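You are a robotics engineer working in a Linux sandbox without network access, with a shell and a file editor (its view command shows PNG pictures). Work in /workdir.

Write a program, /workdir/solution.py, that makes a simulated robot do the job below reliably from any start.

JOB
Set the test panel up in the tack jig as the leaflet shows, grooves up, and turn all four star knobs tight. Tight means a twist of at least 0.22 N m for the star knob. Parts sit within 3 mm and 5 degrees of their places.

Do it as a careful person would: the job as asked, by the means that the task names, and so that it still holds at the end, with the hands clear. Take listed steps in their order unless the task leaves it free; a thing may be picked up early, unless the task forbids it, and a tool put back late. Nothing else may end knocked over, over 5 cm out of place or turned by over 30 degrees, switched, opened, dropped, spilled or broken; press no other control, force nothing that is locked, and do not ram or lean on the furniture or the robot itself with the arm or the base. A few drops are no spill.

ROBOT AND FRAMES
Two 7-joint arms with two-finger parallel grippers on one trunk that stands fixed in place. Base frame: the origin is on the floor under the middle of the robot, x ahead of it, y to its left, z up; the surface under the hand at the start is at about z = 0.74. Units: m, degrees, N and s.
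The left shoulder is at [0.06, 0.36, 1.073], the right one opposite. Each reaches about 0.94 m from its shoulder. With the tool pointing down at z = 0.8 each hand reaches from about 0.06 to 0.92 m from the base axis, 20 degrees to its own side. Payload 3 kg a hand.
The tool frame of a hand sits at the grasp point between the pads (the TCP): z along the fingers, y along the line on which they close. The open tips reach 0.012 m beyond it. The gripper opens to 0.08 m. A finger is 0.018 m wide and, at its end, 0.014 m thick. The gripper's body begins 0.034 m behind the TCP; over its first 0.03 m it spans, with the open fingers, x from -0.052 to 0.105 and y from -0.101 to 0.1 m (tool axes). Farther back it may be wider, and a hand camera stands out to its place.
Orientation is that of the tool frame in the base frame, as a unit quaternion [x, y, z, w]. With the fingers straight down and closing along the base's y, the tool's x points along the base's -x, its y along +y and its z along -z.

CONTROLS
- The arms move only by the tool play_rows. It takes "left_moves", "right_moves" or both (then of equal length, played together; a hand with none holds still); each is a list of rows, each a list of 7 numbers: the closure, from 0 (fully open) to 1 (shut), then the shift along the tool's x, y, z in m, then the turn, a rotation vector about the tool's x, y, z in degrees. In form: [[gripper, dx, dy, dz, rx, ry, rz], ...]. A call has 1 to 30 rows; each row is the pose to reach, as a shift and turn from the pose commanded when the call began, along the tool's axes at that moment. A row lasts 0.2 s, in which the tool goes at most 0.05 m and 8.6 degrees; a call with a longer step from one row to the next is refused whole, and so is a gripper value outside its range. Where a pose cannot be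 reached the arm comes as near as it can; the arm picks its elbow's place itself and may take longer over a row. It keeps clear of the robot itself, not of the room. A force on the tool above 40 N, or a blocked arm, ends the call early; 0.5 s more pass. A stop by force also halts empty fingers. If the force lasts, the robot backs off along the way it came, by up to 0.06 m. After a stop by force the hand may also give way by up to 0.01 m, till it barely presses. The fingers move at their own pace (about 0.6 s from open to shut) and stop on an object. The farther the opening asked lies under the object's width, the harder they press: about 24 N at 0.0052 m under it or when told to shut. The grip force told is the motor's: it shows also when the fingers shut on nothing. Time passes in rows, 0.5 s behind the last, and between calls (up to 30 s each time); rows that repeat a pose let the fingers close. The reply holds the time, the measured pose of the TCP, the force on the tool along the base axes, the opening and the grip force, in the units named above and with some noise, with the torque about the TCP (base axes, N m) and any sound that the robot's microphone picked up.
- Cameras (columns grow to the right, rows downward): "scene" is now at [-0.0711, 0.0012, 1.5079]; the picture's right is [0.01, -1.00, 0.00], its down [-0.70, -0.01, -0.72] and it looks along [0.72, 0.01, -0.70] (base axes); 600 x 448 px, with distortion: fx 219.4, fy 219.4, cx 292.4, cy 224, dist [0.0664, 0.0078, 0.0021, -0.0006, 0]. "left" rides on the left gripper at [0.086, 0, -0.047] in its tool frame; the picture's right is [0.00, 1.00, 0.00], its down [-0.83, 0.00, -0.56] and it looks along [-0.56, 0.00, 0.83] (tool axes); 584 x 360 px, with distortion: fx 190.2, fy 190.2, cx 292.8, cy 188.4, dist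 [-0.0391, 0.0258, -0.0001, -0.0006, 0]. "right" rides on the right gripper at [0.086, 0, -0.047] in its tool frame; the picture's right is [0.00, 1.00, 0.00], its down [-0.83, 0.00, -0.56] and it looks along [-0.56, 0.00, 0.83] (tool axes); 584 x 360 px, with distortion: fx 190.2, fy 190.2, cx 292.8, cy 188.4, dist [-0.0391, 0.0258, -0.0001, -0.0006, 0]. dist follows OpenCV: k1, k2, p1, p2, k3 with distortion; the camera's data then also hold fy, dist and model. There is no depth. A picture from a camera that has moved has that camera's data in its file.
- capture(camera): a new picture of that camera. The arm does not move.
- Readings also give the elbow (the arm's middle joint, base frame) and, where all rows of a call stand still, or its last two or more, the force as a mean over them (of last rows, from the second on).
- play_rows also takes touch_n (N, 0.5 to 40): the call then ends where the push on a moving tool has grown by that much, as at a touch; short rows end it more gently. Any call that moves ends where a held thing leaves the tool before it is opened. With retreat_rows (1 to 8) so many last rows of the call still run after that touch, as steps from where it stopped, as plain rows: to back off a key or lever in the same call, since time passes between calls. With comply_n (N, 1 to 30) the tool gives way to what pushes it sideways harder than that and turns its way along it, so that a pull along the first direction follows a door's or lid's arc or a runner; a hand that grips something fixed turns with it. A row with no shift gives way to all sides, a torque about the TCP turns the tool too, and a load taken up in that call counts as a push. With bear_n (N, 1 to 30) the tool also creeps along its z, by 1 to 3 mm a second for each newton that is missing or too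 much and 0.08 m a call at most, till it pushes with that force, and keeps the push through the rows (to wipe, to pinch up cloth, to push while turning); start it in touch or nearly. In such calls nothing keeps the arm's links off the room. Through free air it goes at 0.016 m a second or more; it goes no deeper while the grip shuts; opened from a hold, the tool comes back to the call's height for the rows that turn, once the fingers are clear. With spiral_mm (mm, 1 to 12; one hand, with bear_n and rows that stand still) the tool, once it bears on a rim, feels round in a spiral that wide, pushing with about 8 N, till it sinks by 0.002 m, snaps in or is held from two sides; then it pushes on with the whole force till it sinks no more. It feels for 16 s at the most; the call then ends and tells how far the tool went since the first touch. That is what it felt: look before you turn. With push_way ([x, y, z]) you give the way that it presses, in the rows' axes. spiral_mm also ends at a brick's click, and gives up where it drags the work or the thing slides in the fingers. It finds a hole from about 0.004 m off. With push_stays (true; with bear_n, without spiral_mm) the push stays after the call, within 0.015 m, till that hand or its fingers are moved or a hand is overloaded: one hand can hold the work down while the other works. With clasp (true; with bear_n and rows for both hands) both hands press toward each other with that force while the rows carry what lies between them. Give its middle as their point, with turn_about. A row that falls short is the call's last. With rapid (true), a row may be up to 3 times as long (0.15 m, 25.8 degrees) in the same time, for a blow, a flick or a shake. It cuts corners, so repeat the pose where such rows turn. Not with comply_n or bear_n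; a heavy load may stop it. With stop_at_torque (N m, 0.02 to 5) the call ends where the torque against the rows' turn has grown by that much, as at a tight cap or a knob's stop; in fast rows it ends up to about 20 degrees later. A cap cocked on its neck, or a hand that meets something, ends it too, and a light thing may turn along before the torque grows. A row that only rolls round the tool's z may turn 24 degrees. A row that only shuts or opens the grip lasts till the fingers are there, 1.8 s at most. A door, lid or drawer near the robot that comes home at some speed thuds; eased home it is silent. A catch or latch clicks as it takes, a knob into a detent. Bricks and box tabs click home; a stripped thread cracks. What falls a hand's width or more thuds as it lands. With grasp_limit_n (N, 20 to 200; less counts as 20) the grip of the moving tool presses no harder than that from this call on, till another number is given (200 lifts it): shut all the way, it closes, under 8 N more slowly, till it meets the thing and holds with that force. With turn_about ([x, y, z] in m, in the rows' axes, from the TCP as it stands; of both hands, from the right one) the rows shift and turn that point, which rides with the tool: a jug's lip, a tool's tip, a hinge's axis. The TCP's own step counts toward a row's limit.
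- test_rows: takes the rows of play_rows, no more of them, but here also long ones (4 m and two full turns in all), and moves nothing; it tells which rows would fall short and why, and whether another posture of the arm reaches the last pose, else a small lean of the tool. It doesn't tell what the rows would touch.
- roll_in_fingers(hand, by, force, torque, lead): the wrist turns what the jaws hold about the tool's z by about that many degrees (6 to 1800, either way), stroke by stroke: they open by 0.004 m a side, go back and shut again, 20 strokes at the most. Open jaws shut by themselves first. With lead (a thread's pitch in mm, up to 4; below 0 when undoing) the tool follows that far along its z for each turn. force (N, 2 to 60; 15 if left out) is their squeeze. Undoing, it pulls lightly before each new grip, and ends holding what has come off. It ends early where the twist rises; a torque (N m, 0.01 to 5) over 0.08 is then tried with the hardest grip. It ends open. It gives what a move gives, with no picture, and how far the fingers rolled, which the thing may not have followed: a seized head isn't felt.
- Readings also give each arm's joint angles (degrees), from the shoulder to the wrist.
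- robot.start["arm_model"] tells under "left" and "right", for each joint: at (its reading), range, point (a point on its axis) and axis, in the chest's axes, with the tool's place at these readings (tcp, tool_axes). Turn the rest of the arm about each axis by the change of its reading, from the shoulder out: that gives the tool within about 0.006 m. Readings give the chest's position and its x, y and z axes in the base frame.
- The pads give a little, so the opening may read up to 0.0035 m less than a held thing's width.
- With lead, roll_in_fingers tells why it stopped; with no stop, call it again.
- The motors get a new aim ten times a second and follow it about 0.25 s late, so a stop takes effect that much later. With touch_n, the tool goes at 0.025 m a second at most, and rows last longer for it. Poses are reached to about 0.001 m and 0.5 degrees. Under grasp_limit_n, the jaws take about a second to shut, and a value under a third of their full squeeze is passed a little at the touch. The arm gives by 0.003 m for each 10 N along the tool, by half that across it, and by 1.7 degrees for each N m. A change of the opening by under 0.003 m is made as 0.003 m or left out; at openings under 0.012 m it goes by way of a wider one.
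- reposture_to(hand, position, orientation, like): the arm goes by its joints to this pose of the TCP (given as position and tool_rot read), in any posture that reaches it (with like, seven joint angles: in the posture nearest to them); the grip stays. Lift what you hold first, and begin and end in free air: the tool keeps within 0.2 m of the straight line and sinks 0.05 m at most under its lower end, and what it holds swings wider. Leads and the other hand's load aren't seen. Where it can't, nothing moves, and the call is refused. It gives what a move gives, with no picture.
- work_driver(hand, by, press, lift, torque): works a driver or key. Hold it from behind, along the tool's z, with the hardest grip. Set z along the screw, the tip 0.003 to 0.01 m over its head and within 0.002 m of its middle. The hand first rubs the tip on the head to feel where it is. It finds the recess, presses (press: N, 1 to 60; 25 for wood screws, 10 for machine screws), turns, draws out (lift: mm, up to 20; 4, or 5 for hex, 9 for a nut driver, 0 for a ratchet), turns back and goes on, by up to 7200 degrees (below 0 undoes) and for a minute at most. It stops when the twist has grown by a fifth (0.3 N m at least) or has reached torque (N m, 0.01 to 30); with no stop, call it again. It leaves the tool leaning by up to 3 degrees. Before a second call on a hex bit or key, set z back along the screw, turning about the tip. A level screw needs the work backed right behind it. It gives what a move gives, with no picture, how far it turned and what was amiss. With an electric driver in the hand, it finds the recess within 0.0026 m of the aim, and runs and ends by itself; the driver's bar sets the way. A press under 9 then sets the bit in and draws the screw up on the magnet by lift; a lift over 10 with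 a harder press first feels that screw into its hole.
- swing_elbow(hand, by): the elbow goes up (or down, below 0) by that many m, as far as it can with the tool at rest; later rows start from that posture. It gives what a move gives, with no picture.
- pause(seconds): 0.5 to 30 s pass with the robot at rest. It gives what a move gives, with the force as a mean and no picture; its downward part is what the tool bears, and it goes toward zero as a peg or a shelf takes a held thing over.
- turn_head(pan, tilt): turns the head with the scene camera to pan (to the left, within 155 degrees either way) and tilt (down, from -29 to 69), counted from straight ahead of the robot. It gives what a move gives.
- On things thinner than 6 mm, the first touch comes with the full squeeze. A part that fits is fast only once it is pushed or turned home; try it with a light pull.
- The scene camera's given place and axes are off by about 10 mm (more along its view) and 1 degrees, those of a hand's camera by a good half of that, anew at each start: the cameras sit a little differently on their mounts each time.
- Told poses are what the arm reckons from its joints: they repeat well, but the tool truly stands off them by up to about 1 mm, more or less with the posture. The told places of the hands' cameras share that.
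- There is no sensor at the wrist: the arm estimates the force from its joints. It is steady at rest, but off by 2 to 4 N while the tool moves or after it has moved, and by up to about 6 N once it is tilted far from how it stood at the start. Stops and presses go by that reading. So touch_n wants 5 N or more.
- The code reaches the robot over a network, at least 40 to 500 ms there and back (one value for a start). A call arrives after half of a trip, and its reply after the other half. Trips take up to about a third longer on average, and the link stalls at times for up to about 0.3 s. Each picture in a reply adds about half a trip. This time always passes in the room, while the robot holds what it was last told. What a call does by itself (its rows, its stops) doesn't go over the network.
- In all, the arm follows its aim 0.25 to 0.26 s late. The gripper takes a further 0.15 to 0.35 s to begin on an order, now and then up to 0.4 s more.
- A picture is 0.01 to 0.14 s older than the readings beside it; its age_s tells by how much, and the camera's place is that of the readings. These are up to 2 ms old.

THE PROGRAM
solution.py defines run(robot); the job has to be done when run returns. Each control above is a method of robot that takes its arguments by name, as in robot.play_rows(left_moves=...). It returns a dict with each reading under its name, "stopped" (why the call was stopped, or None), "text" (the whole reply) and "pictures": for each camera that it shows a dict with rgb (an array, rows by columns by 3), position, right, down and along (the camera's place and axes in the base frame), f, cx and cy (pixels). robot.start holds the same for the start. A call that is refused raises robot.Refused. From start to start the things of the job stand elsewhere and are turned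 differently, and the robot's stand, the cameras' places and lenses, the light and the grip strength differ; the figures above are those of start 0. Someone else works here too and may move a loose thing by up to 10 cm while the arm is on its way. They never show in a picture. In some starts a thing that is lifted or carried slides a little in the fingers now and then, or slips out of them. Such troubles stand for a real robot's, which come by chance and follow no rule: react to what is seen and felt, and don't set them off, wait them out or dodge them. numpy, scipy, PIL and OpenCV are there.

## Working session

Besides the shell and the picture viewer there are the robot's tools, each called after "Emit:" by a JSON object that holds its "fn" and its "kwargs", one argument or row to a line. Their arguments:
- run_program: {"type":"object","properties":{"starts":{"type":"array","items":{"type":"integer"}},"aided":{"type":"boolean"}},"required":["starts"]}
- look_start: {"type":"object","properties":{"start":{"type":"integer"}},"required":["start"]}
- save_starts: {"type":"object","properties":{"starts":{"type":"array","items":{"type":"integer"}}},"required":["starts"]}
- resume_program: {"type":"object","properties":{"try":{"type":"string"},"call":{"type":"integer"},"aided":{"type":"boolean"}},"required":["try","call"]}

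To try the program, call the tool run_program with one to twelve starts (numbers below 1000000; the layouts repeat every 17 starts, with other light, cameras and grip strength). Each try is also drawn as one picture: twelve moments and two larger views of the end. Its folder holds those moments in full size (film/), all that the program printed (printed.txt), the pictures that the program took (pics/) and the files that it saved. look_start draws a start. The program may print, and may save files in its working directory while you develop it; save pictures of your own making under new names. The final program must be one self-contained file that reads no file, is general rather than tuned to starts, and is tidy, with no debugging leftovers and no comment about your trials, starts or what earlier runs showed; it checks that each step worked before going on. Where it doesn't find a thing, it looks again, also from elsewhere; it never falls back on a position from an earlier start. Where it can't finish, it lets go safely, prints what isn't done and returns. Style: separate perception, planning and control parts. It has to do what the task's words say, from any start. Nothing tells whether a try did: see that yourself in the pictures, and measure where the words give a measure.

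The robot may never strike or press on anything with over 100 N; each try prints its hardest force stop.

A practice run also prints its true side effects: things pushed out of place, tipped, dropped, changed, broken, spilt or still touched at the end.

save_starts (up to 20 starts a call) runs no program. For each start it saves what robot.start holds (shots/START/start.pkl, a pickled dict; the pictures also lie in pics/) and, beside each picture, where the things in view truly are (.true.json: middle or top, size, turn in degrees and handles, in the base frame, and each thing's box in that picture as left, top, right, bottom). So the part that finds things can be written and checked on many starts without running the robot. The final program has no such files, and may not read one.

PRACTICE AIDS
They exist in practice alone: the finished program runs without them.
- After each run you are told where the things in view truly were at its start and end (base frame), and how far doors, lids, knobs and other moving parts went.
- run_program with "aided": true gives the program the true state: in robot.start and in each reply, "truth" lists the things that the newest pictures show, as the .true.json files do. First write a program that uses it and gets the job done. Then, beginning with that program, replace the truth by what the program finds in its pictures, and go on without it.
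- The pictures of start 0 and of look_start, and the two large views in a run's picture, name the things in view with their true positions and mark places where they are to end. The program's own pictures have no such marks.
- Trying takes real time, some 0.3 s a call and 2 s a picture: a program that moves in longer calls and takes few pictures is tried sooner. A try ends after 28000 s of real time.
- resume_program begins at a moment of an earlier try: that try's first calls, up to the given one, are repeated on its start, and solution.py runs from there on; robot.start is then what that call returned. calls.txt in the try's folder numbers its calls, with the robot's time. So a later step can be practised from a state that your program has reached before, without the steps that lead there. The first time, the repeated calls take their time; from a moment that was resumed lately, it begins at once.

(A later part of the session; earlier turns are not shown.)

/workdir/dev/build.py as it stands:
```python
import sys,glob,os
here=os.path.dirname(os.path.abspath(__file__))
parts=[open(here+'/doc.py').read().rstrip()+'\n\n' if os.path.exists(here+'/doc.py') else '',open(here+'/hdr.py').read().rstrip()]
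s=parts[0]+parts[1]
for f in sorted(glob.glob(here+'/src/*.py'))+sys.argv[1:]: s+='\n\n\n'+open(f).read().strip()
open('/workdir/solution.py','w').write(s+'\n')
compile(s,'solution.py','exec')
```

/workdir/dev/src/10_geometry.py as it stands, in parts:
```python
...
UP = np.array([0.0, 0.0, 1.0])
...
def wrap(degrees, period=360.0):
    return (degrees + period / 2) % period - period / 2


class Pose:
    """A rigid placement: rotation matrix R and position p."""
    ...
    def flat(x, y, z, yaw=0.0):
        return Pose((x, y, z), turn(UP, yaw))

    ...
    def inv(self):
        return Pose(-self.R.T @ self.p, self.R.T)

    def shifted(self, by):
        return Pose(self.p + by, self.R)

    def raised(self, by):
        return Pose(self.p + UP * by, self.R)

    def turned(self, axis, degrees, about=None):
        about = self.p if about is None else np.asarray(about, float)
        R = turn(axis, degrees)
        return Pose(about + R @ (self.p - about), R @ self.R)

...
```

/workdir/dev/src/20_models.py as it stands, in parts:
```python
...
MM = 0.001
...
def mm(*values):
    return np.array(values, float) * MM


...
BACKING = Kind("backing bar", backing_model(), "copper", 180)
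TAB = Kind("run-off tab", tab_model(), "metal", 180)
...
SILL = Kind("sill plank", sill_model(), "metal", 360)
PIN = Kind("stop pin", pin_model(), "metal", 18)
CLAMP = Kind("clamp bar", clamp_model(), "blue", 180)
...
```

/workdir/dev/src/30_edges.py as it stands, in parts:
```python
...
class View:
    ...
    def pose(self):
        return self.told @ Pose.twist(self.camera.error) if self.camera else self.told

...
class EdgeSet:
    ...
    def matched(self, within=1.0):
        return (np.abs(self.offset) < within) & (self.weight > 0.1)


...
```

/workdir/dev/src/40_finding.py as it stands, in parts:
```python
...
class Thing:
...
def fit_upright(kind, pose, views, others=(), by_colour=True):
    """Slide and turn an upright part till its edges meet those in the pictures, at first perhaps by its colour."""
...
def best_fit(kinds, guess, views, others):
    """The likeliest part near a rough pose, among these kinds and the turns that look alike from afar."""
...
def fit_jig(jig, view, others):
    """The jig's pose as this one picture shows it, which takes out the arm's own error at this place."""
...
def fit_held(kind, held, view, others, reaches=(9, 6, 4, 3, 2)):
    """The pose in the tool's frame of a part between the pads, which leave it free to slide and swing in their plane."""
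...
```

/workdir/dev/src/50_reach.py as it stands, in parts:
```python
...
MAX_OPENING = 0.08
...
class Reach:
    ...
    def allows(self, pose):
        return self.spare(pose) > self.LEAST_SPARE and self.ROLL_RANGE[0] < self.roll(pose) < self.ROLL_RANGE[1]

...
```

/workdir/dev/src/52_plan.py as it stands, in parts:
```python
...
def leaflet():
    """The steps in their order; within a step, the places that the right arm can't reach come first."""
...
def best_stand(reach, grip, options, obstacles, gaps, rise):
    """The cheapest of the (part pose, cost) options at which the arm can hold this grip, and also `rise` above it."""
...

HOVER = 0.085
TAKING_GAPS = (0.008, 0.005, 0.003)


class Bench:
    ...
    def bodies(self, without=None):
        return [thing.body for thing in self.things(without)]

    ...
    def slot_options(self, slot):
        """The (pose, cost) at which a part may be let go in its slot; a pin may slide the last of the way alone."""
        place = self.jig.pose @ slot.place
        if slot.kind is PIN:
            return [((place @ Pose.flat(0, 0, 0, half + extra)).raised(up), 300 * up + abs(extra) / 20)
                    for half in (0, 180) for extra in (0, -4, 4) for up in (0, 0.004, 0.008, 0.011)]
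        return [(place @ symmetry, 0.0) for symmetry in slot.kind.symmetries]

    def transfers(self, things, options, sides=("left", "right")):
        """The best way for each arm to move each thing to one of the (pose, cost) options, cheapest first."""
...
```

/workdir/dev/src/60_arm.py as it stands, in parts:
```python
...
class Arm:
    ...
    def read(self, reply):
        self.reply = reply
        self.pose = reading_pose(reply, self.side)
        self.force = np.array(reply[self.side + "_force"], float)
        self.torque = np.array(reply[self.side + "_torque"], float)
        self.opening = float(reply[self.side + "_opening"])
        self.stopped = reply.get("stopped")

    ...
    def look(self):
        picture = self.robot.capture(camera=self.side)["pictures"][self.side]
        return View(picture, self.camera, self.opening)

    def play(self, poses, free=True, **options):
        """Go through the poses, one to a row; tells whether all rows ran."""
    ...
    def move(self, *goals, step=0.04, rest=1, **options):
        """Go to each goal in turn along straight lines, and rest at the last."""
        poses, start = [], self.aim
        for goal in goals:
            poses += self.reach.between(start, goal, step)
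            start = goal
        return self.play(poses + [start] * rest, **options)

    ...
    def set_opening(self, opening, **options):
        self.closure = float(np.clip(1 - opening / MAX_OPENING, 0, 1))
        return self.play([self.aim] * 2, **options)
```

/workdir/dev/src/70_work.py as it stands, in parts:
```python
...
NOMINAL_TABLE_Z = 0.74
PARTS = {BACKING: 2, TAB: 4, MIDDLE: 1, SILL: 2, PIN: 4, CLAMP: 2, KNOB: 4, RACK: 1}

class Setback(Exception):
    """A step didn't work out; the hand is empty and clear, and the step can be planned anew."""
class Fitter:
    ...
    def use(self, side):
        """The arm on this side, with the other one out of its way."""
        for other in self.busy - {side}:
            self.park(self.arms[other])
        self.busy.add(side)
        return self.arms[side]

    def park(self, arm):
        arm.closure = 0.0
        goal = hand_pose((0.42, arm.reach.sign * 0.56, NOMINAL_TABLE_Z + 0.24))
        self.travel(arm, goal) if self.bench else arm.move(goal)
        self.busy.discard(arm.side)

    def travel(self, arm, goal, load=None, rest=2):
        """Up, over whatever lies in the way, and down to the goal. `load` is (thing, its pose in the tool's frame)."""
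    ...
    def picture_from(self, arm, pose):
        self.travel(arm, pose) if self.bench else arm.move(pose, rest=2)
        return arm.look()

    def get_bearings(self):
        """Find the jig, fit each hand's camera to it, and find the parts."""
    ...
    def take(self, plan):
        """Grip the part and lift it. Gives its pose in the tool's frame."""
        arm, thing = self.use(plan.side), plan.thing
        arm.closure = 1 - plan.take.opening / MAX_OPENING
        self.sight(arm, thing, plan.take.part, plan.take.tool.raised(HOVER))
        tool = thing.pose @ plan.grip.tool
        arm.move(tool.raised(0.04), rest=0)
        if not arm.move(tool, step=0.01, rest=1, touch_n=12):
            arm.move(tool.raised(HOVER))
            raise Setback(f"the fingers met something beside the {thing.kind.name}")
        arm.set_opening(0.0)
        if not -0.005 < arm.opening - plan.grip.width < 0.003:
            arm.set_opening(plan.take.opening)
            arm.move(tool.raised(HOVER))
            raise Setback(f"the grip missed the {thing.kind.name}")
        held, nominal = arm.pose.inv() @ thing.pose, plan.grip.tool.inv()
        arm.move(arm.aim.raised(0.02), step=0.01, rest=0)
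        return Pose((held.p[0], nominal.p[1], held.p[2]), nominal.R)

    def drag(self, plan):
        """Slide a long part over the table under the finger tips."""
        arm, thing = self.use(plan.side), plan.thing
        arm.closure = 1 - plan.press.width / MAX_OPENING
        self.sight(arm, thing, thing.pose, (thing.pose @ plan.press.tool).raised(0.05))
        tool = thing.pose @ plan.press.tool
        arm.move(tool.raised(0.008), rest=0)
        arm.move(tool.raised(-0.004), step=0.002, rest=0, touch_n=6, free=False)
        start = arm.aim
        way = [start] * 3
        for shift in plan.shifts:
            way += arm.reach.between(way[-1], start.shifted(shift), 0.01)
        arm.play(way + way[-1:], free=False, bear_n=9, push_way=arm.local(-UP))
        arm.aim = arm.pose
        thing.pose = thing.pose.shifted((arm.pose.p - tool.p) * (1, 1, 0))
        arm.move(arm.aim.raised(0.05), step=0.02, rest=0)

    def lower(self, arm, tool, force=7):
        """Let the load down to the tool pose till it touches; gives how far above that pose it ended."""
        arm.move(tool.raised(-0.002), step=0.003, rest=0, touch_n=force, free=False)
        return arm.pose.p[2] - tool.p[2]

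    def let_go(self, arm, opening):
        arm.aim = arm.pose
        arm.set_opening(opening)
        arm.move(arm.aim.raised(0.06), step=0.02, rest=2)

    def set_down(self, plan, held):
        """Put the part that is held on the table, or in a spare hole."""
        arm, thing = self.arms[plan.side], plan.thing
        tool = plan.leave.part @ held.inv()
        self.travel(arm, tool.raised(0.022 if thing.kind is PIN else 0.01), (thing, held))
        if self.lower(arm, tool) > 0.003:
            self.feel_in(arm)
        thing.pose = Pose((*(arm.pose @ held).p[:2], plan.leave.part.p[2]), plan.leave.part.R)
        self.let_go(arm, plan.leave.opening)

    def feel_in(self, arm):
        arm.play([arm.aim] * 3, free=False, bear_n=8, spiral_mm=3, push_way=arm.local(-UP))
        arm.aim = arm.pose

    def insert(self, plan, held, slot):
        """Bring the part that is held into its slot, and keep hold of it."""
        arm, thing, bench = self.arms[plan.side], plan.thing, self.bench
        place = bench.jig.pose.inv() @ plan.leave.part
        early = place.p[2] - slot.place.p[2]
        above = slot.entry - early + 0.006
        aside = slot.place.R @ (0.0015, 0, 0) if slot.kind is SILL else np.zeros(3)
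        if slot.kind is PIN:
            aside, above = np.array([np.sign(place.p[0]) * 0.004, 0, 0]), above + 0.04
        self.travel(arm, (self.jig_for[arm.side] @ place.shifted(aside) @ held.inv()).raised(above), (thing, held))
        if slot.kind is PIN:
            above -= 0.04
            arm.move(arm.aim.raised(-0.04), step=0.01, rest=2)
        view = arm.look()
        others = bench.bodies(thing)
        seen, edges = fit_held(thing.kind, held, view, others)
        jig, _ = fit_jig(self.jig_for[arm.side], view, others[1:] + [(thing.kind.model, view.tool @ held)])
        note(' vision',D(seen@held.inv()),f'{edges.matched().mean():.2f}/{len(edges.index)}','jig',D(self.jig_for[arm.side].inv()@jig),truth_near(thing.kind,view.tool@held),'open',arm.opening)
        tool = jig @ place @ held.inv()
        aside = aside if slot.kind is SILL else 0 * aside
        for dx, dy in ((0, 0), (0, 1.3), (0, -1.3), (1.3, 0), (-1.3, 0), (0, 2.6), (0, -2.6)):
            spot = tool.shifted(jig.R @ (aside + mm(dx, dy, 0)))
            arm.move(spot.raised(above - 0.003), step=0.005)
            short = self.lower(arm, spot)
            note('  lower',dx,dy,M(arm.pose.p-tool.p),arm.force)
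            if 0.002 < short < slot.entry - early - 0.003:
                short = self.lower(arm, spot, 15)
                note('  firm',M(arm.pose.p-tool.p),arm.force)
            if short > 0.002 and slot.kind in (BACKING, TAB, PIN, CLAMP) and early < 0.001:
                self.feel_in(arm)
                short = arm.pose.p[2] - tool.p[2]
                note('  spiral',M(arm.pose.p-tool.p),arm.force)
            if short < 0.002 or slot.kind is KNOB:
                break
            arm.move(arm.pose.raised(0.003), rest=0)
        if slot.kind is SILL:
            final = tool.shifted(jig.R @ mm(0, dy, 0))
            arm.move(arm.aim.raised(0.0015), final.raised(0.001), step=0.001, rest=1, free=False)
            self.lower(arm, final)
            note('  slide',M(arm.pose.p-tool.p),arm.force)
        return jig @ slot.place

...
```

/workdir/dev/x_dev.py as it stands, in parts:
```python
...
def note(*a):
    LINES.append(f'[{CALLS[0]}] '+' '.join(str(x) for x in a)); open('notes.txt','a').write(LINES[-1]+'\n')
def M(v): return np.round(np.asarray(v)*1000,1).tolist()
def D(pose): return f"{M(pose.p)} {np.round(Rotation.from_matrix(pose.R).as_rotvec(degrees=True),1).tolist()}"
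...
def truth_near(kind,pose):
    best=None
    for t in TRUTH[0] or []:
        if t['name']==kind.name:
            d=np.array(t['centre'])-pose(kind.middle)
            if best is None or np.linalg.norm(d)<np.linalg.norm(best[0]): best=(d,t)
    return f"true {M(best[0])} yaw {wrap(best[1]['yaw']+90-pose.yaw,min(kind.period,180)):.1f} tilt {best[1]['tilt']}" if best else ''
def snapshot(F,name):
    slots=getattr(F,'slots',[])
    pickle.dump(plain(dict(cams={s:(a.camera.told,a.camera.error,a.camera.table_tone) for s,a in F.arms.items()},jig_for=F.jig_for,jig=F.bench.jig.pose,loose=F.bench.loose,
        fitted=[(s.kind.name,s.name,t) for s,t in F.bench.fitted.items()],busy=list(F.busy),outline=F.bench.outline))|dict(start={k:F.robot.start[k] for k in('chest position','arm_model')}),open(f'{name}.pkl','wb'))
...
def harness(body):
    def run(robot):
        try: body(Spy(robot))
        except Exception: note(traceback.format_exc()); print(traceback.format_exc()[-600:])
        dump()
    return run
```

```bash
cd /workdir/runs/013_start0; cut -c1-330 notes.txt
```

```text
[0] star knob far right right 0.7 [-0.5, 0.0, 26.1] lean -8
[2]  sight 0.72 [0.9, 0.4, -0.0] [0.0, 0.0, -1.3] true [-102.7, 146.1, -0.1] yaw 1.9 tilt 0
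[8]  vision [-1.0, -0.0, -0.0] [-0.1, 0.4, 0.0] 0.49/98 jig [0.1, 0.7, 0.0] [0.0, 0.0, -0.0] true [-0.5, -0.2, -0.1] yaw -29.7 tilt 0 open 0.0341
[10]   lower 0 0 [0.4, 0.1, 8.2] [2.4 0.  4.3]
[10] snapshot k
[11] time_s: 760.6 | fingers rolled: 990.0 | strokes: 7 [816.7, -49.4, 857.6] 35
[12] time_s: 824.8 | fingers rolled: 810.0 | strokes: 6 [816.2, -49.8, 856.0] 37
[13] [('cl', [0.817, 0.051, 0.819], 90.0, 0), ('cl', [0.694, 0.049, 0.819], 90.0, 0), ('st', [0.817, -0.05, 0.839], -63.0, 0)]
[16]  end true [0.2, 0.6, 0.9] yaw 27.1 tilt 0
[16] star knob near right right 0.0 [0.0, 0.0, 25.0] lean 0
[18]  sight 0.72 [0.2, 0.6, -0.0] [0.0, 0.0, -0.7] true [-0.6, 0.4, -0.1] yaw -29.0 tilt 0
[24]  vision [-1.2, 0.0, 0.0] [-0.0, 1.0, 0.0] 0.52/98 jig [0.2, -0.4, 0.1] [0.0, 0.0, 0.0] true [-0.4, -0.6, -0.3] yaw 29.3 tilt 0 open 0.0341
[26]   lower 0 0 [-0.2, 0.8, 8.2] [1.1 0.  4.1]
[26] snapshot k
[27] time_s: 909.9 | fingers rolled: 1050.0 | strokes: 7 [693.6, -50.2, 854.5] 48
[28] time_s: 971.0 | fingers rolled: 750.0 | strokes: 6 [693.9, -49.7, 852.3] 58
[29] [('cl', [0.817, 0.051, 0.819], 90.0, 0), ('cl', [0.694, 0.049, 0.819], 90.0, 0), ('st', [0.694, -0.05, 0.839], -1.0, 0), ('st', [0.817, -0.05, 0.839], -63.0, 0)]
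[32]  end true [0.2, 0.4, 0.9] yaw 29.1 tilt 0
[32] star knob far left left 0.3 [-0.5, 0.0, 26.1] lean -8
[35]  sight 0.76 [0.5, -1.1, -0.0] [0.0, 0.0, 0.3] true [-0.2, 1.4, -0.1] yaw 29.9 tilt 0
[41]  vision [-0.6, -0.1, -0.2] [0.1, 0.4, -0.0] 0.51/107 jig [0.3, -0.1, 0.0] [0.0, 0.0, 0.0] true [-1.5, 2.2, 0.2] yaw 29.1 tilt 0 open 0.0341
[43]   lower 0 0 [0.4, -0.8, 6.9] [ 0.  -1.3  1.3]
[44]   firm [0.4, -0.8, 6.9] [-1.8 -2.5 14.5]
[44] snapshot k
[45] time_s: 1067.3 | fingers rolled: 1060.0 | strokes: 7 [816.4, 150.5, 855.1] 38
[46] time_s: 1130.0 | fingers rolled: 740.0 | strokes: 6 [816.1, 150.7, 855.3] 36
[47] [('cl', [0.817, 0.051, 0.819], 90.0, 0), ('cl', [0.694, 0.049, 0.819], 90.0, 0), ('st', [0.817, 0.15, 0.839], -1.0, 0), ('st', [0.694, -0.05, 0.839], -1.0, 0), ('st', [0.817, -0.05, 0.839], -63.0, 0)]
[50]  end true [-0.2, 0.6, 0.9] yaw 29.1 tilt 0
[50] star knob near left right 0.6 [-0.5, 0.0, 26.1] lean -8
[53]  sight 0.64 [-0.1, 1.0, -0.0] [0.0, 0.0, -0.8] true [-0.6, -0.3, -0.1] yaw -29.1 tilt 0
[59]  vision [-1.4, 0.0, 0.0] [-0.1, 0.8, 0.0] 0.50/107 jig [-0.1, -0.4, -0.0] [0.0, 0.0, 0.0] true [-0.7, 0.6, -0.2] yaw -29.6 tilt 0 open 0.0341
[61]   lower 0 0 [-1.0, 0.6, 7.9] [-1.8 -3.1  3. ]
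[61] snapshot k
[62] time_s: 1224.3 | fingers rolled: 1030.0 | strokes: 7 [693.1, 149.7, 856.9] 34
[63] time_s: 1287.2 | fingers rolled: 770.0 | strokes: 6 [693.1, 149.1, 854.3] 34
[64] [('cl', [0.817, 0.051, 0.819], 90.0, 0), ('cl', [0.694, 0.049, 0.819], 90.0, 0), ('st', [0.817, 0.15, 0.839], -1.0, 0), ('st', [0.694, 0.15, 0.839], -3.0, 0), ('st', [0.694, -0.05, 0.839], -1.0, 0), ('st', [0.817, -0.05, 0.839], -63.0, 0)]
[67]  end true [-0.2, 0.4, 0.9] yaw 27.1 tilt 0
[67] snapshot 7 [('right', '[816.2, -49.8, 856.0] [0.5, 172.0, 0.0]'), ('right', '[693.9, -49.7, 852.3] [89.7, -156.1, 0.2]'), ('left', '[816.1, 150.7, 855.3] [86.1, 149.9, -6.1]'), ('right', '[693.1, 149.1, 854.3] [-86.0, 150.2, 6.1]')]
[70] time_s: 1335.1 | fingers rolled: 392.0 | strokes: 4 | stopped: the twist at the wrist rose to the torque asked for [814.9, -49.9, 853.7] 26
[71] [('cl', [0.817, 0.051, 0.819], 90.0, 0), ('cl', [0.694, 0.049, 0.819], 90.0, 0), ('st', [0.816, 0.15, 0.839], -1.0, 0), ('st', [0.694, 0.15, 0.839], -3.0, 0), ('st', [0.694, -0.05, 0.839], -1.0, 0), ('st', [0.816, -0.05, 0.838], -136.0, 0)]
[75] time_s: 1381.2 | fingers rolled: 410.0 | strokes: 5 | stopped: the twist at the wrist rose to the torque asked for [693.3, -50.2, 851.6] 27
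[76] [('cl', [0.817, 0.05, 0.819], 90.0, 0), ('cl', [0.694, 0.049, 0.819], 90.0, 0), ('st', [0.816, 0.15, 0.839], -1.0, 0), ('st', [0.693, 0.15, 0.839], -3.0, 0), ('st', [0.694, -0.05, 0.838], -74.0, 0), ('st', [0.816, -0.05, 0.838], -136.0, 0)]
[81] time_s: 1438.3 | fingers rolled: 189.0 | strokes: 4 | stopped: it turns too hard, or the strokes slip, at about 0.27 N m [815.9, 150.2, 854.1] 49
[82] [('cl', [0.817, 0.051, 0.819], 90.0, 0), ('cl', [0.694, 0.049, 0.819], 90.0, 0), ('st', [0.816, 0.15, 0.838], 114.0, 0), ('st', [0.693, 0.15, 0.839], -3.0, 0), ('st', [0.694, -0.05, 0.838], -74.0, 0), ('st', [0.816, -0.05, 0.838], -136.0, 0)]
[87] time_s: 1506.6 | fingers rolled: 314.0 | strokes: 5 | stopped: the twist at the wrist rose to the torque asked for [693.0, 149.0, 852.1] 44
[88] [('cl', [0.817, 0.051, 0.819], 90.0, 0), ('cl', [0.694, 0.05, 0.819], 90.0, 0), ('st', [0.816, 0.15, 0.838], 114.0, 0), ('st', [0.694, 0.15, 0.838], 0.0, 0), ('st', [0.694, -0.05, 0.838], -74.0, 0), ('st', [0.816, -0.05, 0.838], -136.0, 0)]
[93] time_s: 1532.0 | fingers rolled: 11.0 | strokes: 2 | stopped: the twist at the wrist rose to the torque asked for [815.9, -50.0, 856.9] 12
[94] [('cl', [0.817, 0.051, 0.819], 90.0, 0), ('cl', [0.694, 0.05, 0.819], 90.0, 0), ('st', [0.816, 0.15, 0.838], 114.0, 0), ('st', [0.694, 0.15, 0.838], 0.0, 0), ('st', [0.694, -0.05, 0.838], -74.0, 0), ('st', [0.816, -0.05, 0.838], -137.0, 0)]
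[98] time_s: 1553.3 | fingers rolled: 12.0 | strokes: 2 | stopped: the twist at the wrist rose to the torque asked for [694.0, -49.8, 852.5] 12
[99] [('cl', [0.817, 0.051, 0.819], 90.0, 0), ('cl', [0.694, 0.05, 0.819], 90.0, 0), ('st', [0.816, 0.15, 0.838], 114.0, 0), ('st', [0.694, 0.15, 0.838], 0.0, 0), ('st', [0.694, -0.05, 0.838], -74.0, 0), ('st', [0.816, -0.05, 0.838], -136.0, 0)]
[104] time_s: 1585.0 | fingers rolled: 108.0 | strokes: 3 | stopped: the twist at the wrist rose to the torque asked for [815.6, 150.8, 856.8] 19
[105] [('cl', [0.817, 0.051, 0.819], 90.0, 0), ('cl', [0.694, 0.05, 0.819], 90.0, 0), ('st', [0.816, 0.15, 0.838], 0.0, 0), ('st', [0.694, 0.15, 0.838], 0.0, 0), ('st', [0.694, -0.05, 0.838], -74.0, 0)]
[110] time_s: 1613.1 | fingers rolled: 0.0 | strokes: 2 | stopped: the twist at the wrist rose to the torque asked for [692.7, 148.9, 854.3] 13
[111] [('cl', [0.817, 0.051, 0.819], 90.0, 0), ('cl', [0.694, 0.05, 0.819], 90.0, 0), ('st', [0.816, 0.15, 0.838], 0.0, 0), ('st', [0.694, 0.15, 0.838], 0.0, 0), ('st', [0.694, -0.05, 0.838], -74.0, 0), ('st', [0.816, -0.05, 0.838], -136.0, 0)]
```

```bash
cd /workdir/runs; grep -h "spiral" 0*/trace.txt | sed 's/.*push_way[^}]*}//' | cut -c1-420; grep -h "stop=" 0*/trace.txt | sed 's/.*stop=//' | sed 's/row [0-9]*//' | cut -c1-200 | sort | uniq -c | sort -rn | head -20; cat 009*/notes.txt | cut -c1-170 | head -90
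```

```text
 p=[774.8, 146.0, 795.6] F=[0.5, -0.8, 1.6] T=[0.13, 0.17, -0.09] open=0.0296 grip=23.6 j4=82.9 j7=-141.7 stop=stopped in row 3 (left hand): it sank and bears again, or is held from two sides; the commanded pose is now the measured one []
 p=[775.0, -46.9, 796.4] F=[1.2, -0.4, 2.7] T=[0.31, 0.32, -0.13] open=0.0296 grip=24.2 j4=69.6 j7=-136.3 stop=stopped in row 3 (right hand): it sank and bears again, or is held from two sides; the commanded pose is now the measured one []
 p=[691.8, 50.3, 813.1] F=[-0.3, -4.2, 2.7] T=[0.09, -0.02, -0.26] open=0.0218 grip=24.1 j4=82.5 j7=-50.1 stop=None []
 p=[782.3, 51.0, 774.9] F=[-1.2, 0.0, 0.6] T=[0.22, -0.18, -0.03] open=0.0179 grip=23.9 j4=57.4 j7=101.4 stop=stopped in row 3 (left hand): it sank and bears again, or is held from two sides; the commanded pose is now the measured one []
 p=[775.5, 146.3, 794.7] F=[1.3, -1.9, 3.6] T=[0.16, 0.24, -0.05] open=0.0296 grip=23.7 j4=82.1 j7=-142.6 stop=stopped in row 3 (left hand): it sank and bears again, or is held from two sides; the commanded pose is now the measured one []
 p=[774.8, -46.3, 795.6] F=[1.0, 0.5, 2.9] T=[0.11, 0.08, -0.11] open=0.0296 grip=24.4 j4=70.0 j7=-135.3 stop=stopped in row 3 (right hand): it sank and bears again, or is held from two sides; the commanded pose is now the measured one []
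 p=[817.0, 43.6, 829.5] F=[0.0, -0.4, -0.3] T=[-0.01, -0.01, -0.11] open=0.0218 grip=23.6 j4=44.9 j7=100.1 stop=stopped in row 3 (left hand): it sank and bears again, or is held from two sides; the commanded pose is now the measured one []
    534 None []
     19 stopped in  (left hand): the force on the tool changed by as much as was asked; the commanded pose now lies on the row's line, as far along as the tool got []
     18 stopped in  (right hand): the force on the tool changed by as much as was asked; the commanded pose now lies on the row's line, as far along as the tool got []
      8 the twist at the wrist rose to the torque asked for []
      4 stopped in  (left hand): it sank and bears again, or is held from two sides; the commanded pose is now the measured one []
      2 stopped in  (right hand): it sank and bears again, or is held from two sides; the commanded pose is now the measured one []
      1 it turns too hard, or the strokes slip, at about 0.27 N m []
[34] jig {'left': '[755.4, 49.4, 760.7] [0.0, 0.0, 0.1]', 'right': '[755.7, 49.7, 759.4] [0.0, 0.0, -0.3]'} 20
[34] snapshot 0
[34] backing bar far left 0.6 [0.0, 0.7, 15.9] lean 10
[37]  sight 0.58 [-0.1, -0.1, 0.0] [0.0, 0.0, 0.1] true [-0.9, 0.6, -0.6] yaw -0.3 tilt 0
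[44]  vision [0.5, -0.0, -0.1] [0.1, 0.0, -0.3] 0.86/158 jig [-0.4, 0.4, 0.2] [0.0, 0.0, 0.0] true [0.2, -0.1, 0.5] yaw -0.3 tilt 0 open 0.0179
[46]   lower 0 0 [0.2, 0.7, -0.9] [ 0.4 -0.5  0. ]
[49]  end true [-0.5, 0.5, -0.6] yaw 0.1 tilt 0
[49] drag backing bar [618.6, 306.6, 740.1] [[0.0, 0.0, 0.0], [-24.0, 0.2, 0.0]] lean 0
[51]  sight 0.7 [0.8, 0.4, 0.0] [0.0, 0.0, 0.1] true [-1.4, -0.0, -0.6] yaw -0.5 tilt 0
[55] backing bar near left 0.1 [0.0, 0.7, 15.9] lean 10
[57]  sight 0.61 [1.4, 0.8, 0.0] [0.0, 0.0, -0.1] true [-0.2, 0.9, -0.6] yaw -0.4 tilt 0
[63]  vision [0.8, -0.3, -0.1] [0.0, 0.5, -0.1] 0.65/162 jig [0.1, -0.5, 0.3] [0.0, 0.0, 0.1] true [-0.4, 2.3, 0.0] yaw -0.1 tilt 0 open 0.0179
[65]   lower 0 0 [0.0, 0.3, -1.0] [-0.3 -0.3  1.4]
[68]  end true [0.5, 0.4, -0.6] yaw 0.1 tilt 0
[68] snapshot 1
[68] run-off tab far left left 0.1 [0.6, 0.0, 35.4] lean 10
[70]  sight 0.88 [1.7, -0.7, -0.0] [0.0, 0.0, 0.6] true [0.9, 0.4, -0.6] yaw 0.1 tilt 0
[76]  vision [-1.7, -0.1, -0.2] [-0.0, 1.1, -0.0] 0.73/85 jig [-1.1, -1.2, 0.0] [0.0, 0.0, -0.4] true [1.0, 1.5, 1.0] yaw 0.0 tilt 0 open 0.0296
[78]   lower 0 0 [0.5, 0.0, 3.9] [-0.4 -0.2  1.5]
[79]   spiral [-0.5, 2.2, -1.1] [ 1.3 -1.9  3.6]
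[82]  end true [-0.7, 0.5, -0.6] yaw 0.1 tilt 0
[82] run-off tab near left left 0.0 [0.6, 0.0, 35.4] lean 10
[85]  sight 0.78 [-0.2, -0.2, 0.0] [0.0, 0.0, -0.0] true [-1.5, 0.6, -0.6] yaw -0.3 tilt 0
[91]  vision [-1.3, -0.4, 0.1] [0.2, 1.0, -0.1] 0.68/95 jig [0.6, 0.1, -0.2] [0.0, 0.0, -0.0] true [-1.5, 0.1, 0.2] yaw -0.3 tilt 0 open 0.0296
[93]   lower 0 0 [0.1, 0.2, -0.5] [0.2 0.  4.6]
[96]  end true [-0.7, 0.4, -0.6] yaw 0.1 tilt 0
[96] run-off tab far right right 0.1 [0.6, 0.0, 35.4] lean 10
[99]  sight 0.81 [-0.7, 0.4, -0.0] [0.0, 0.0, 0.5] true [0.1, -0.1, -0.6] yaw 0.2 tilt 0
[106]  vision [-1.4, 0.1, 0.2] [0.0, 0.5, -0.0] 0.89/93 jig [0.1, 0.3, 0.1] [0.0, 0.0, 0.0] true [-0.4, 0.5, 0.9] yaw 0.4 tilt 0 open 0.0296
[108]   lower 0 0 [0.0, -0.0, 3.9] [-2.4 -0.1  0.8]
[109]   spiral [-1.6, -0.2, 1.0] [1.  0.5 2.9]
[112]  end true [-0.4, 0.5, -0.6] yaw 0.1 tilt 0
[112] run-off tab near right right 0.1 [0.6, 0.0, 35.4] lean 10
[115]  sight 0.78 [-0.1, -0.1, -0.0] [0.0, 0.0, 0.2] true [-0.2, 0.2, -0.6] yaw -0.4 tilt 0
[121]  vision [-0.8, 0.2, 0.1] [-0.0, -0.6, 0.0] 0.82/72 jig [0.1, 0.3, 0.0] [0.0, 0.0, 0.0] true [0.5, 0.3, -0.2] yaw 0.2 tilt 0 open 0.0296
[123]   lower 0 0 [0.3, -0.3, 0.5] [-1.8 -0.9  5.3]
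[126]  end true [-0.4, 0.4, -0.6] yaw 0.1 tilt 0
[126] snapshot 2
[126] middle plank  left 0.1 [0.0, 0.8, 15.9] lean 10
[129]  sight 0.62 [0.5, 0.4, 0.0] [0.0, 0.0, -0.1] true [0.1, 0.7, -0.1] yaw -0.3 tilt 0
[135]  vision [0.8, -0.3, -1.1] [0.0, 0.2, -0.1] 0.85/230 jig [0.2, -0.6, 0.3] [0.0, 0.0, 0.0] true [-1.0, 1.8, 0.0] yaw 0.0 tilt 0 open 0.0538
[137]   lower 0 0 [-0.0, 0.1, -0.8] [-0.3  0.2  3.2]
[140]  end true [-0.5, 0.5, -0.1] yaw 0.1 tilt 0
[140] snapshot 3
[140] sill plank near left 0.0 [14.0, 0.6, 37.4] lean 10
[142]  sight 0.77 [0.3, 0.2, 0.0] [0.0, 0.0, 0.0] true [-0.2, 0.6, -0.1] yaw 0.2 tilt 0
[148]  vision [0.5, -0.3, -0.5] [-0.0, 0.8, -0.1] 0.77/137 jig [0.2, -0.5, 0.3] [0.0, 0.0, 0.1] true [-0.7, 1.5, -0.2] yaw -0.3 tilt 0 open 0.0218
[150]   lower 0 0 [-1.3, 0.1, -0.8] [-0.1 -0.8  2.5]
[152]   slide [0.1, -0.0, -1.1] [-0.5  0.7  0.1]
[155]  end true [-0.0, -0.6, -0.1] yaw 0.1 tilt 0
[155] drag sill plank [893.1, 319.1, 740.1] [[-7.5, -29.0, 0.0], [-77.2, -11.1, 0.0]] lean 24
[157]  sight 0.85 [-0.9, -0.6, 0.0] [0.0, 0.0, 0.0] true [1.0, 0.3, -0.1] yaw 0.5 tilt 0
[161] sill plank far left 2.0 [14.0, 1.4, 38.5] lean 22
[164]  sight 0.73 [3.4, 3.3, 0.0] [0.0, 0.0, -1.4] true [-0.8, 0.1, -0.1] yaw -0.2 tilt 0
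[164] setback the sill plank isn't where it was
[164] sill plank far left 2.5 [14.0, 11.0, 38.0] lean 16
[166]  sight 0.74 [0.0, -0.5, 0.0] [0.0, 0.0, -0.0] true [-0.7, 0.6, -0.1] yaw -0.1 tilt 0
[172]  vision [-0.9, -0.2, -0.6] [-0.3, 0.5, -0.1] 0.86/147 jig [-0.0, 0.2, 0.0] [0.0, 0.0, -0.0] true [0.6, 1.6, 0.1] yaw -0.2 tilt 0 open 0.0218
[174]   lower 0 0 [2.0, -0.2, -0.5] [-0.5 -0.4  0.2]
[176]   slide [0.7, -0.3, -0.5] [-0.9  0.1  1.3]
[179]  end true [-0.0, 0.6, -0.1] yaw 0.1 tilt 0
[179] snapshot 4
[179] stop pin far left left 9.3 [-1.1, 0.0, 57.6] lean 24
[183]  sight 0.18 [0.8, 0.4, -0.0] [0.0, 0.0, 0.0] true [-0.6, 0.1, 0.4] yaw 8.3 tilt 0
[183] setback the stop pin isn't where it was
[183] stop pin far left left 7.4 [-1.8, 0.0, 54.8] lean 14
[185]  sight 0.0 [0.0, 0.0, 0.0] [0.0, 0.0, 0.0] true [66.9, -69.5, 0.4] yaw 8.0 tilt 0
[185] setback the stop pin isn't where it was
[185] stop pin far left left 9.3 [-1.1, 0.0, 57.6] lean 24
[187]  sight 0.08 [-0.5, -0.1, 0.0] [0.0, 0.0, 0.0] true [-0.9, -0.2, 0.4] yaw 8.2 tilt 0
[187] setback the stop pin isn't where it was
[187] stop pin far left left 7.4 [-1.8, 0.0, 54.8] lean 14
[189]  sight 0.0 [0.4, -0.9, 0.0] [0.0, 0.0, 0.0] true [67.6, -70.0, 0.4] yaw 8.0 tilt 0
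[189] setback the stop pin isn't where it was
[189] stop pin far left left 9.3 [-1.1, 0.0, 57.6] lean 24
[191]  sight 0.07 [0.0, -0.6, 0.0] [0.0, 0.0, 0.0] true [-0.9, -0.3, 0.4] yaw 7.8 tilt 0
[191] setback the stop pin isn't where it was
[191] stop pin far left left 7.4 [-1.8, 0.0, 54.8] lean 14
[193]  sight 0.0 [-0.0, -0.0, -0.0] [0.0, 0.0, 0.0] true [67.1, -69.6, 0.4] yaw 8.0 tilt 0
[193] setback the stop pin isn't where it was
[193] stop pin far left left 9.3 [-1.1, 0.0, 57.6] lean 24
[195]  sight 0.07 [-0.1, -0.5, -0.0] [0.0, 0.0, -0.0] true [-0.9, 0.1, 0.4] yaw 8.1 tilt 0
[195] setback the stop pin isn't where it was
[195] stop pin far left left 7.4 [-1.8, 0.0, 54.8] lean 14
[197]  sight 0.0 [0.9, -0.9, 0.0] [0.0, 0.0, -0.0] true [68.1, -69.7, 0.4] yaw 8.0 tilt 0
[197] setback the stop pin isn't where it was
[197] Traceback (most recent call last):
  File "solution.py", line 1547, in run
    try: body(Spy(robot))
         ~~~~^^^^^^^^^^^^
```

```bash
cd /workdir/dev; python - <<'E'
s=open('src/70_work.py').read()
a=s.index('    def insert(self, plan, held, slot):')
s=s[:a]+'''    def insert(self, plan, held, slot):
        """Bring the part that is held into its slot, and keep hold of it."""
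        arm, thing, bench = self.arms[plan.side], plan.thing, self.bench
        place = bench.jig.pose.inv() @ plan.leave.part
        early = place.p[2] - slot.place.p[2]
        depth = slot.entry - early
        aside = slot.place.R @ (0.0015, 0, 0) if slot.kind is SILL else np.zeros(3)
        over = self.jig_for[arm.side] @ place.shifted(aside) @ held.inv()
        if slot.kind is PIN:
            over = over.shifted(bench.jig.pose.R @ (np.sign(place.p[0]) * 0.004, 0, 0))
        self.travel(arm, over.raised(depth + (0.046 if slot.kind is PIN else 0.006)), (thing, held))
        if slot.kind is PIN:
            arm.move(arm.aim.raised(-0.04), step=0.01, rest=2)
        self.mind_load(arm, plan)
        view = arm.look()
        others = bench.bodies(thing)
        seen, edges = fit_held(thing.kind, held, view, others)
        jig, _ = fit_jig(self.jig_for[arm.side], view, others[1:] + [(thing.kind.model, view.tool @ held)])
        note(' vision',D(seen@held.inv()),f'{edges.matched().mean():.2f}/{len(edges.index)}','jig',D(self.jig_for[arm.side].inv()@jig),truth_near(thing.kind,view.tool@held),'open',arm.opening)
        if thing.kind.is_long or slipped(thing.kind, held, seen):
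            held = seen
        tool = jig @ place @ held.inv()
        for dx, dy in ((0, 0), (0, 1.3), (0, -1.3), (1.3, 0), (-1.3, 0), (0, 2.6), (0, -2.6)):
            spot = tool.shifted(jig.R @ (aside + mm(dx, dy, 0)))
            arm.move(spot.raised(depth + 0.003), step=0.005)
            short = self.lower(arm, spot)
            note('  lower',dx,dy,M(arm.pose.p-tool.p),arm.force)
            if 0.002 < short < depth - 0.003:
                short = self.lower(arm, spot, 15)
                note('  firm',M(arm.pose.p-tool.p),arm.force)
            if slot.kind is KNOB or short > 0.002 and slot.kind in (BACKING, TAB, PIN, CLAMP) and early < 0.001:
                self.feel_in(arm)
                short = arm.pose.p[2] - tool.p[2]
                note('  spiral',M(arm.pose.p-tool.p),arm.force,(arm.stopped or '')[28:60])
            if short < 0.002:
                break
            arm.move(arm.pose.raised(0.003), rest=0)
        else:
            note('  ALL BLOCKED')
        if slot.kind is SILL:
            final = tool.shifted(jig.R @ mm(0, dy, 0))
            arm.move(arm.aim.raised(0.0015), final.raised(0.001), step=0.001, rest=1, free=False)
            self.lower(arm, final)
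            note('  slide',M(arm.pose.p-tool.p),arm.force)

    def mind_load(self, arm, plan):
        if arm.opening < plan.grip.width - 0.008:
            note('LOST',plan.thing.kind.name,M(arm.pose.p),arm.stopped)
            arm.set_opening(0.06)
            self.travel(arm, arm.aim.raised(0.08))
            arm.look(); snapshot(self,'lost'); note('truth',[(t['centre'],t['tilt'],t['foot_top_z']) for t in TRUTH[0] if t['name']==plan.thing.kind.name])
            raise Exception('lost')

    def spin(self, arm, degrees):
        """Screw the knob between the fingers down by so many degrees; tells whether it came up tight before that."""
        start, rolled = arm.pose, 0.0
        for _ in range(6):
            rolled += arm.roll(degrees - rolled, torque=0.35, lead=PITCH / MM)
            note('  roll',round(rolled),arm.stopped,M(arm.pose.p-start.p))
            tight = bool(arm.stopped) and "torque asked" in arm.stopped
            arm.move(Pose(start.p - UP * PITCH * rolled / 360, arm.aim.R))
            if tight or degrees - rolled < 20:
                break
        return tight

    def is_fast(self, arm):
        """Whether the part between the fingers stays where it is under a light pull."""
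        arm.set_opening(0.0)
        start = arm.aim
        arm.move(start.raised(0.006), step=0.002, rest=1, touch_n=10, free=False)
        rise = arm.pose.p[2] - start.p[2]
        note('  pull',M(rise),arm.force,arm.opening)
        arm.move(start, step=0.002, rest=1, free=False)
        return rise < 0.004

    def twist(self, arm, axis):
        """Shut the fingers on the knob, turn it a little further about its stud and give the twist that it bears."""
        idle = arm.torque[2]
        arm.set_opening(0.0)
        for _ in range(10):
            arm.play([arm.aim.turned(UP, -1.5, axis)] * 2, free=False)
            note('   twist',round(arm.torque[2]-idle,2),arm.opening)
            if arm.torque[2] - idle > PROOF_TWIST:
                break
        return arm.torque[2] - idle

    def tighten(self, slot):
        """Turn a knob that is on its stud till it is tight; tells whether it had been tight already."""
        bench = self.bench
        side, stand = bench.knob_stand(slot)
        arm = self.use(side)
        tool = self.jig_for[side] @ bench.jig.pose.inv() @ stand.tool
        axis = self.jig_for[side](slot.place.p)
        arm.closure = 1 - stand.opening / MAX_OPENING
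        view = self.picture_from(arm, tool.raised(0.04))
        knob = best_fit((KNOB,), self.jig_for[side] @ slot.place, [view], bench.bodies(bench.fitted[slot]))
        tool = tool.turned(UP, wrap(knob.pose.yaw - stand.part.yaw, 60), axis)
        note('tighten',slot.name,side,round(knob.score,2),truth_near(KNOB,knob.pose))
        arm.move(tool, step=0.01, rest=2)
        for turns in range(5):
            twist = self.twist(arm, axis)
            arm.aim = arm.pose
            arm.set_opening(stand.opening)
            if twist > PROOF_TWIST:
                break
            self.spin(arm, 1080)
            arm.closure = 1 - stand.opening / MAX_OPENING
            arm.move(Pose(tool.p, arm.aim.R).raised(0.04), step=0.02, rest=0)
            view = self.picture_from(arm, tool.raised(0.04))
            knob = best_fit((KNOB,), self.jig_for[side] @ slot.place, [view], bench.bodies(bench.fitted[slot]))
            tool = tool.turned(UP, wrap(knob.pose.yaw - stand.part.yaw, 60), axis)
            note(' again',round(knob.score,2),truth_near(KNOB,knob.pose))
            arm.move(tool, step=0.01, rest=2)
        arm.move(arm.aim.raised(0.05), step=0.02, rest=0)
        return turns == 0

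    def fill(self, slot, open_slots):
        bench = self.bench
        for _ in range(12):
          try:
            things = [thing for thing in bench.loose if thing.kind is slot.kind]
            plans = bench.transfers(things, bench.slot_options(slot))
            if plans:
                plan = plans[0]
                note(slot.kind.name,slot.name,plan.side,round(plan.cost,1),M(plan.grip.tool.p),'lean',round(np.degrees(np.arcsin(plan.grip.tool.R[2,0]))))
                self.insert(plan, self.take(plan), slot)
                arm = self.arms[plan.side]
                if slot.kind is KNOB:
                    self.spin(arm, 1800)
                    self.is_fast(arm)
                self.let_go(arm, plan.leave.opening)
                bench.loose.remove(plan.thing)
                seen=fit_upright(slot.kind,self.jig_for[arm.side]@slot.place,[arm.look()],bench.bodies(),False)
                bench.fitted[slot] = Thing(slot.kind, bench.jig.pose @ slot.place)
                note(' end',round(seen.score,2),truth_near(slot.kind,Pose.flat(.755,.05,.76) @ slot.place))
                return
            relay = bench.relay(things, slot, open_slots)
            if relay:
                note('relay',slot.kind.name,relay.side,M(relay.leave.part.p))
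                self.set_down(relay, self.take(relay))
                continue
            drag = bench.drag(things) if slot.kind.is_long else None
            if not drag:
                break
            note('drag',slot.kind.name,M(drag.thing.pose.p),M(drag.shifts),'lean',round(np.degrees(np.arcsin(drag.press.tool.R[2,0]))))
            self.drag(drag)
          except Setback as e:
            note('setback',e)
        raise Setback(f"found no way to fit the {slot.name} {slot.kind.name}")
'''
s=s.replace("bear_n=9, push_way","bear_n=18, push_way")
s=s.replace('''        arm.move(arm.aim.raised(0.02), step=0.01, rest=0)
        return Pose((held.p[0], nominal.p[1], held.p[2]), nominal.R)''','''        arm.move(arm.aim.raised(0.02), step=0.01, rest=2)
        held = Pose((held.p[0], nominal.p[1], held.p[2]), nominal.R)
        view=arm.look(); seen,edges=fit_held(thing.kind,held,view,self.bench.bodies(thing))
        note(' lifted',D(seen@held.inv()),f'{edges.matched().mean():.2f}/{len(edges.index)}',truth_near(thing.kind,view.tool@held))
        return held''')
s=s.replace('''(thing, held))
        if self.lower(arm, tool) > 0.003:''','''(thing, held))
        self.mind_load(arm, plan)
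        if self.lower(arm, tool) > 0.003:''')
s=s.replace('''PARTS = {''','''PITCH = 0.00125
PROOF_TWIST = 0.45
PARTS = {''')
open('src/70_work.py','w').write(s)

s=open('src/60_arm.py').read()
s+='''
    def roll(self, degrees, **options):
        """Turn what is between the fingers stroke by stroke; gives the degrees rolled, and ends with the fingers open."""
        self.read(self.robot.roll_in_fingers(hand=self.side, by=min(degrees, 1800), force=15, **options))
        self.aim, self.closure = self.pose, 1 - self.opening / MAX_OPENING
        return abs(self.reply["fingers rolled"])
'''
open('src/60_arm.py','w').write(s)

s=open('src/52_plan.py').read()
s=s.replace('''        return [(place @ symmetry, 0.0) for symmetry in slot.kind.symmetries]
''','''        place = place.raised(THREAD_TRAVEL) if slot.kind is KNOB else place
        return [(place @ symmetry, 0.0) for symmetry in slot.kind.symmetries]

    def knob_stand(self, slot):
        """The arm and its stand for turning a knob that is on its stud, as upright as its reach allows."""
        obstacles = self.obstacles(self.fitted[slot])
        options = [(self.jig.pose @ slot.place @ symmetry, 0.0) for symmetry in KNOB.symmetries]
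        stands = [(grip, side, best_stand(reach, grip, options, obstacles, (0.009,), 0.05))
                  for grip in grips(KNOB) for side, reach in self.reaches.items()]
        return min((row for row in stands if row[2]), key=lambda row: 3 * row[0].cost + row[2].cost)[1:]
''')
s=s.replace("HOVER = 0.085\n","HOVER = 0.085\nTHREAD_TRAVEL = 0.0075\n")
open('src/52_plan.py','w').write(s)

s=open('src/40_finding.py').read()
s+='''

def slipped(kind, held, seen):
    """Whether the part lies in the hand farther from where it was than the pictures can be wrong."""
    return np.linalg.norm(seen(kind.model.corners) - held(kind.model.corners), axis=1).max() > 0.0028
'''
open('src/40_finding.py','w').write(s)
E
cat > x_exp.py <<'E'
def main(robot):
    steps=leaflet(); F=Fitter(robot); F.get_bearings(); B=F.bench
    note('jig',{s:D(p) for s,p in F.jig_for.items()},len(B.loose))
    for i,step in enumerate(steps):
        snapshot(F,f's{i}'); note('snapshot',i)
        for slot in step:
            F.fill(slot,[s for s in step if s not in B.fitted and s is not slot])
    snapshot(F,'s7'); note('snapshot 7')
    for slot in steps[-1]+steps[-1][::-1]: F.tighten(slot)
    for a in F.arms.values(): F.park(a)
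    print('done')
run=harness(main)
E
sed -i 's/print(traceback.format_exc()\[-600:\])/print(traceback.format_exc().strip().split("\\n")[-1])/' x_dev.py
python build.py x_dev.py x_exp.py
```

```text
(no output)
```

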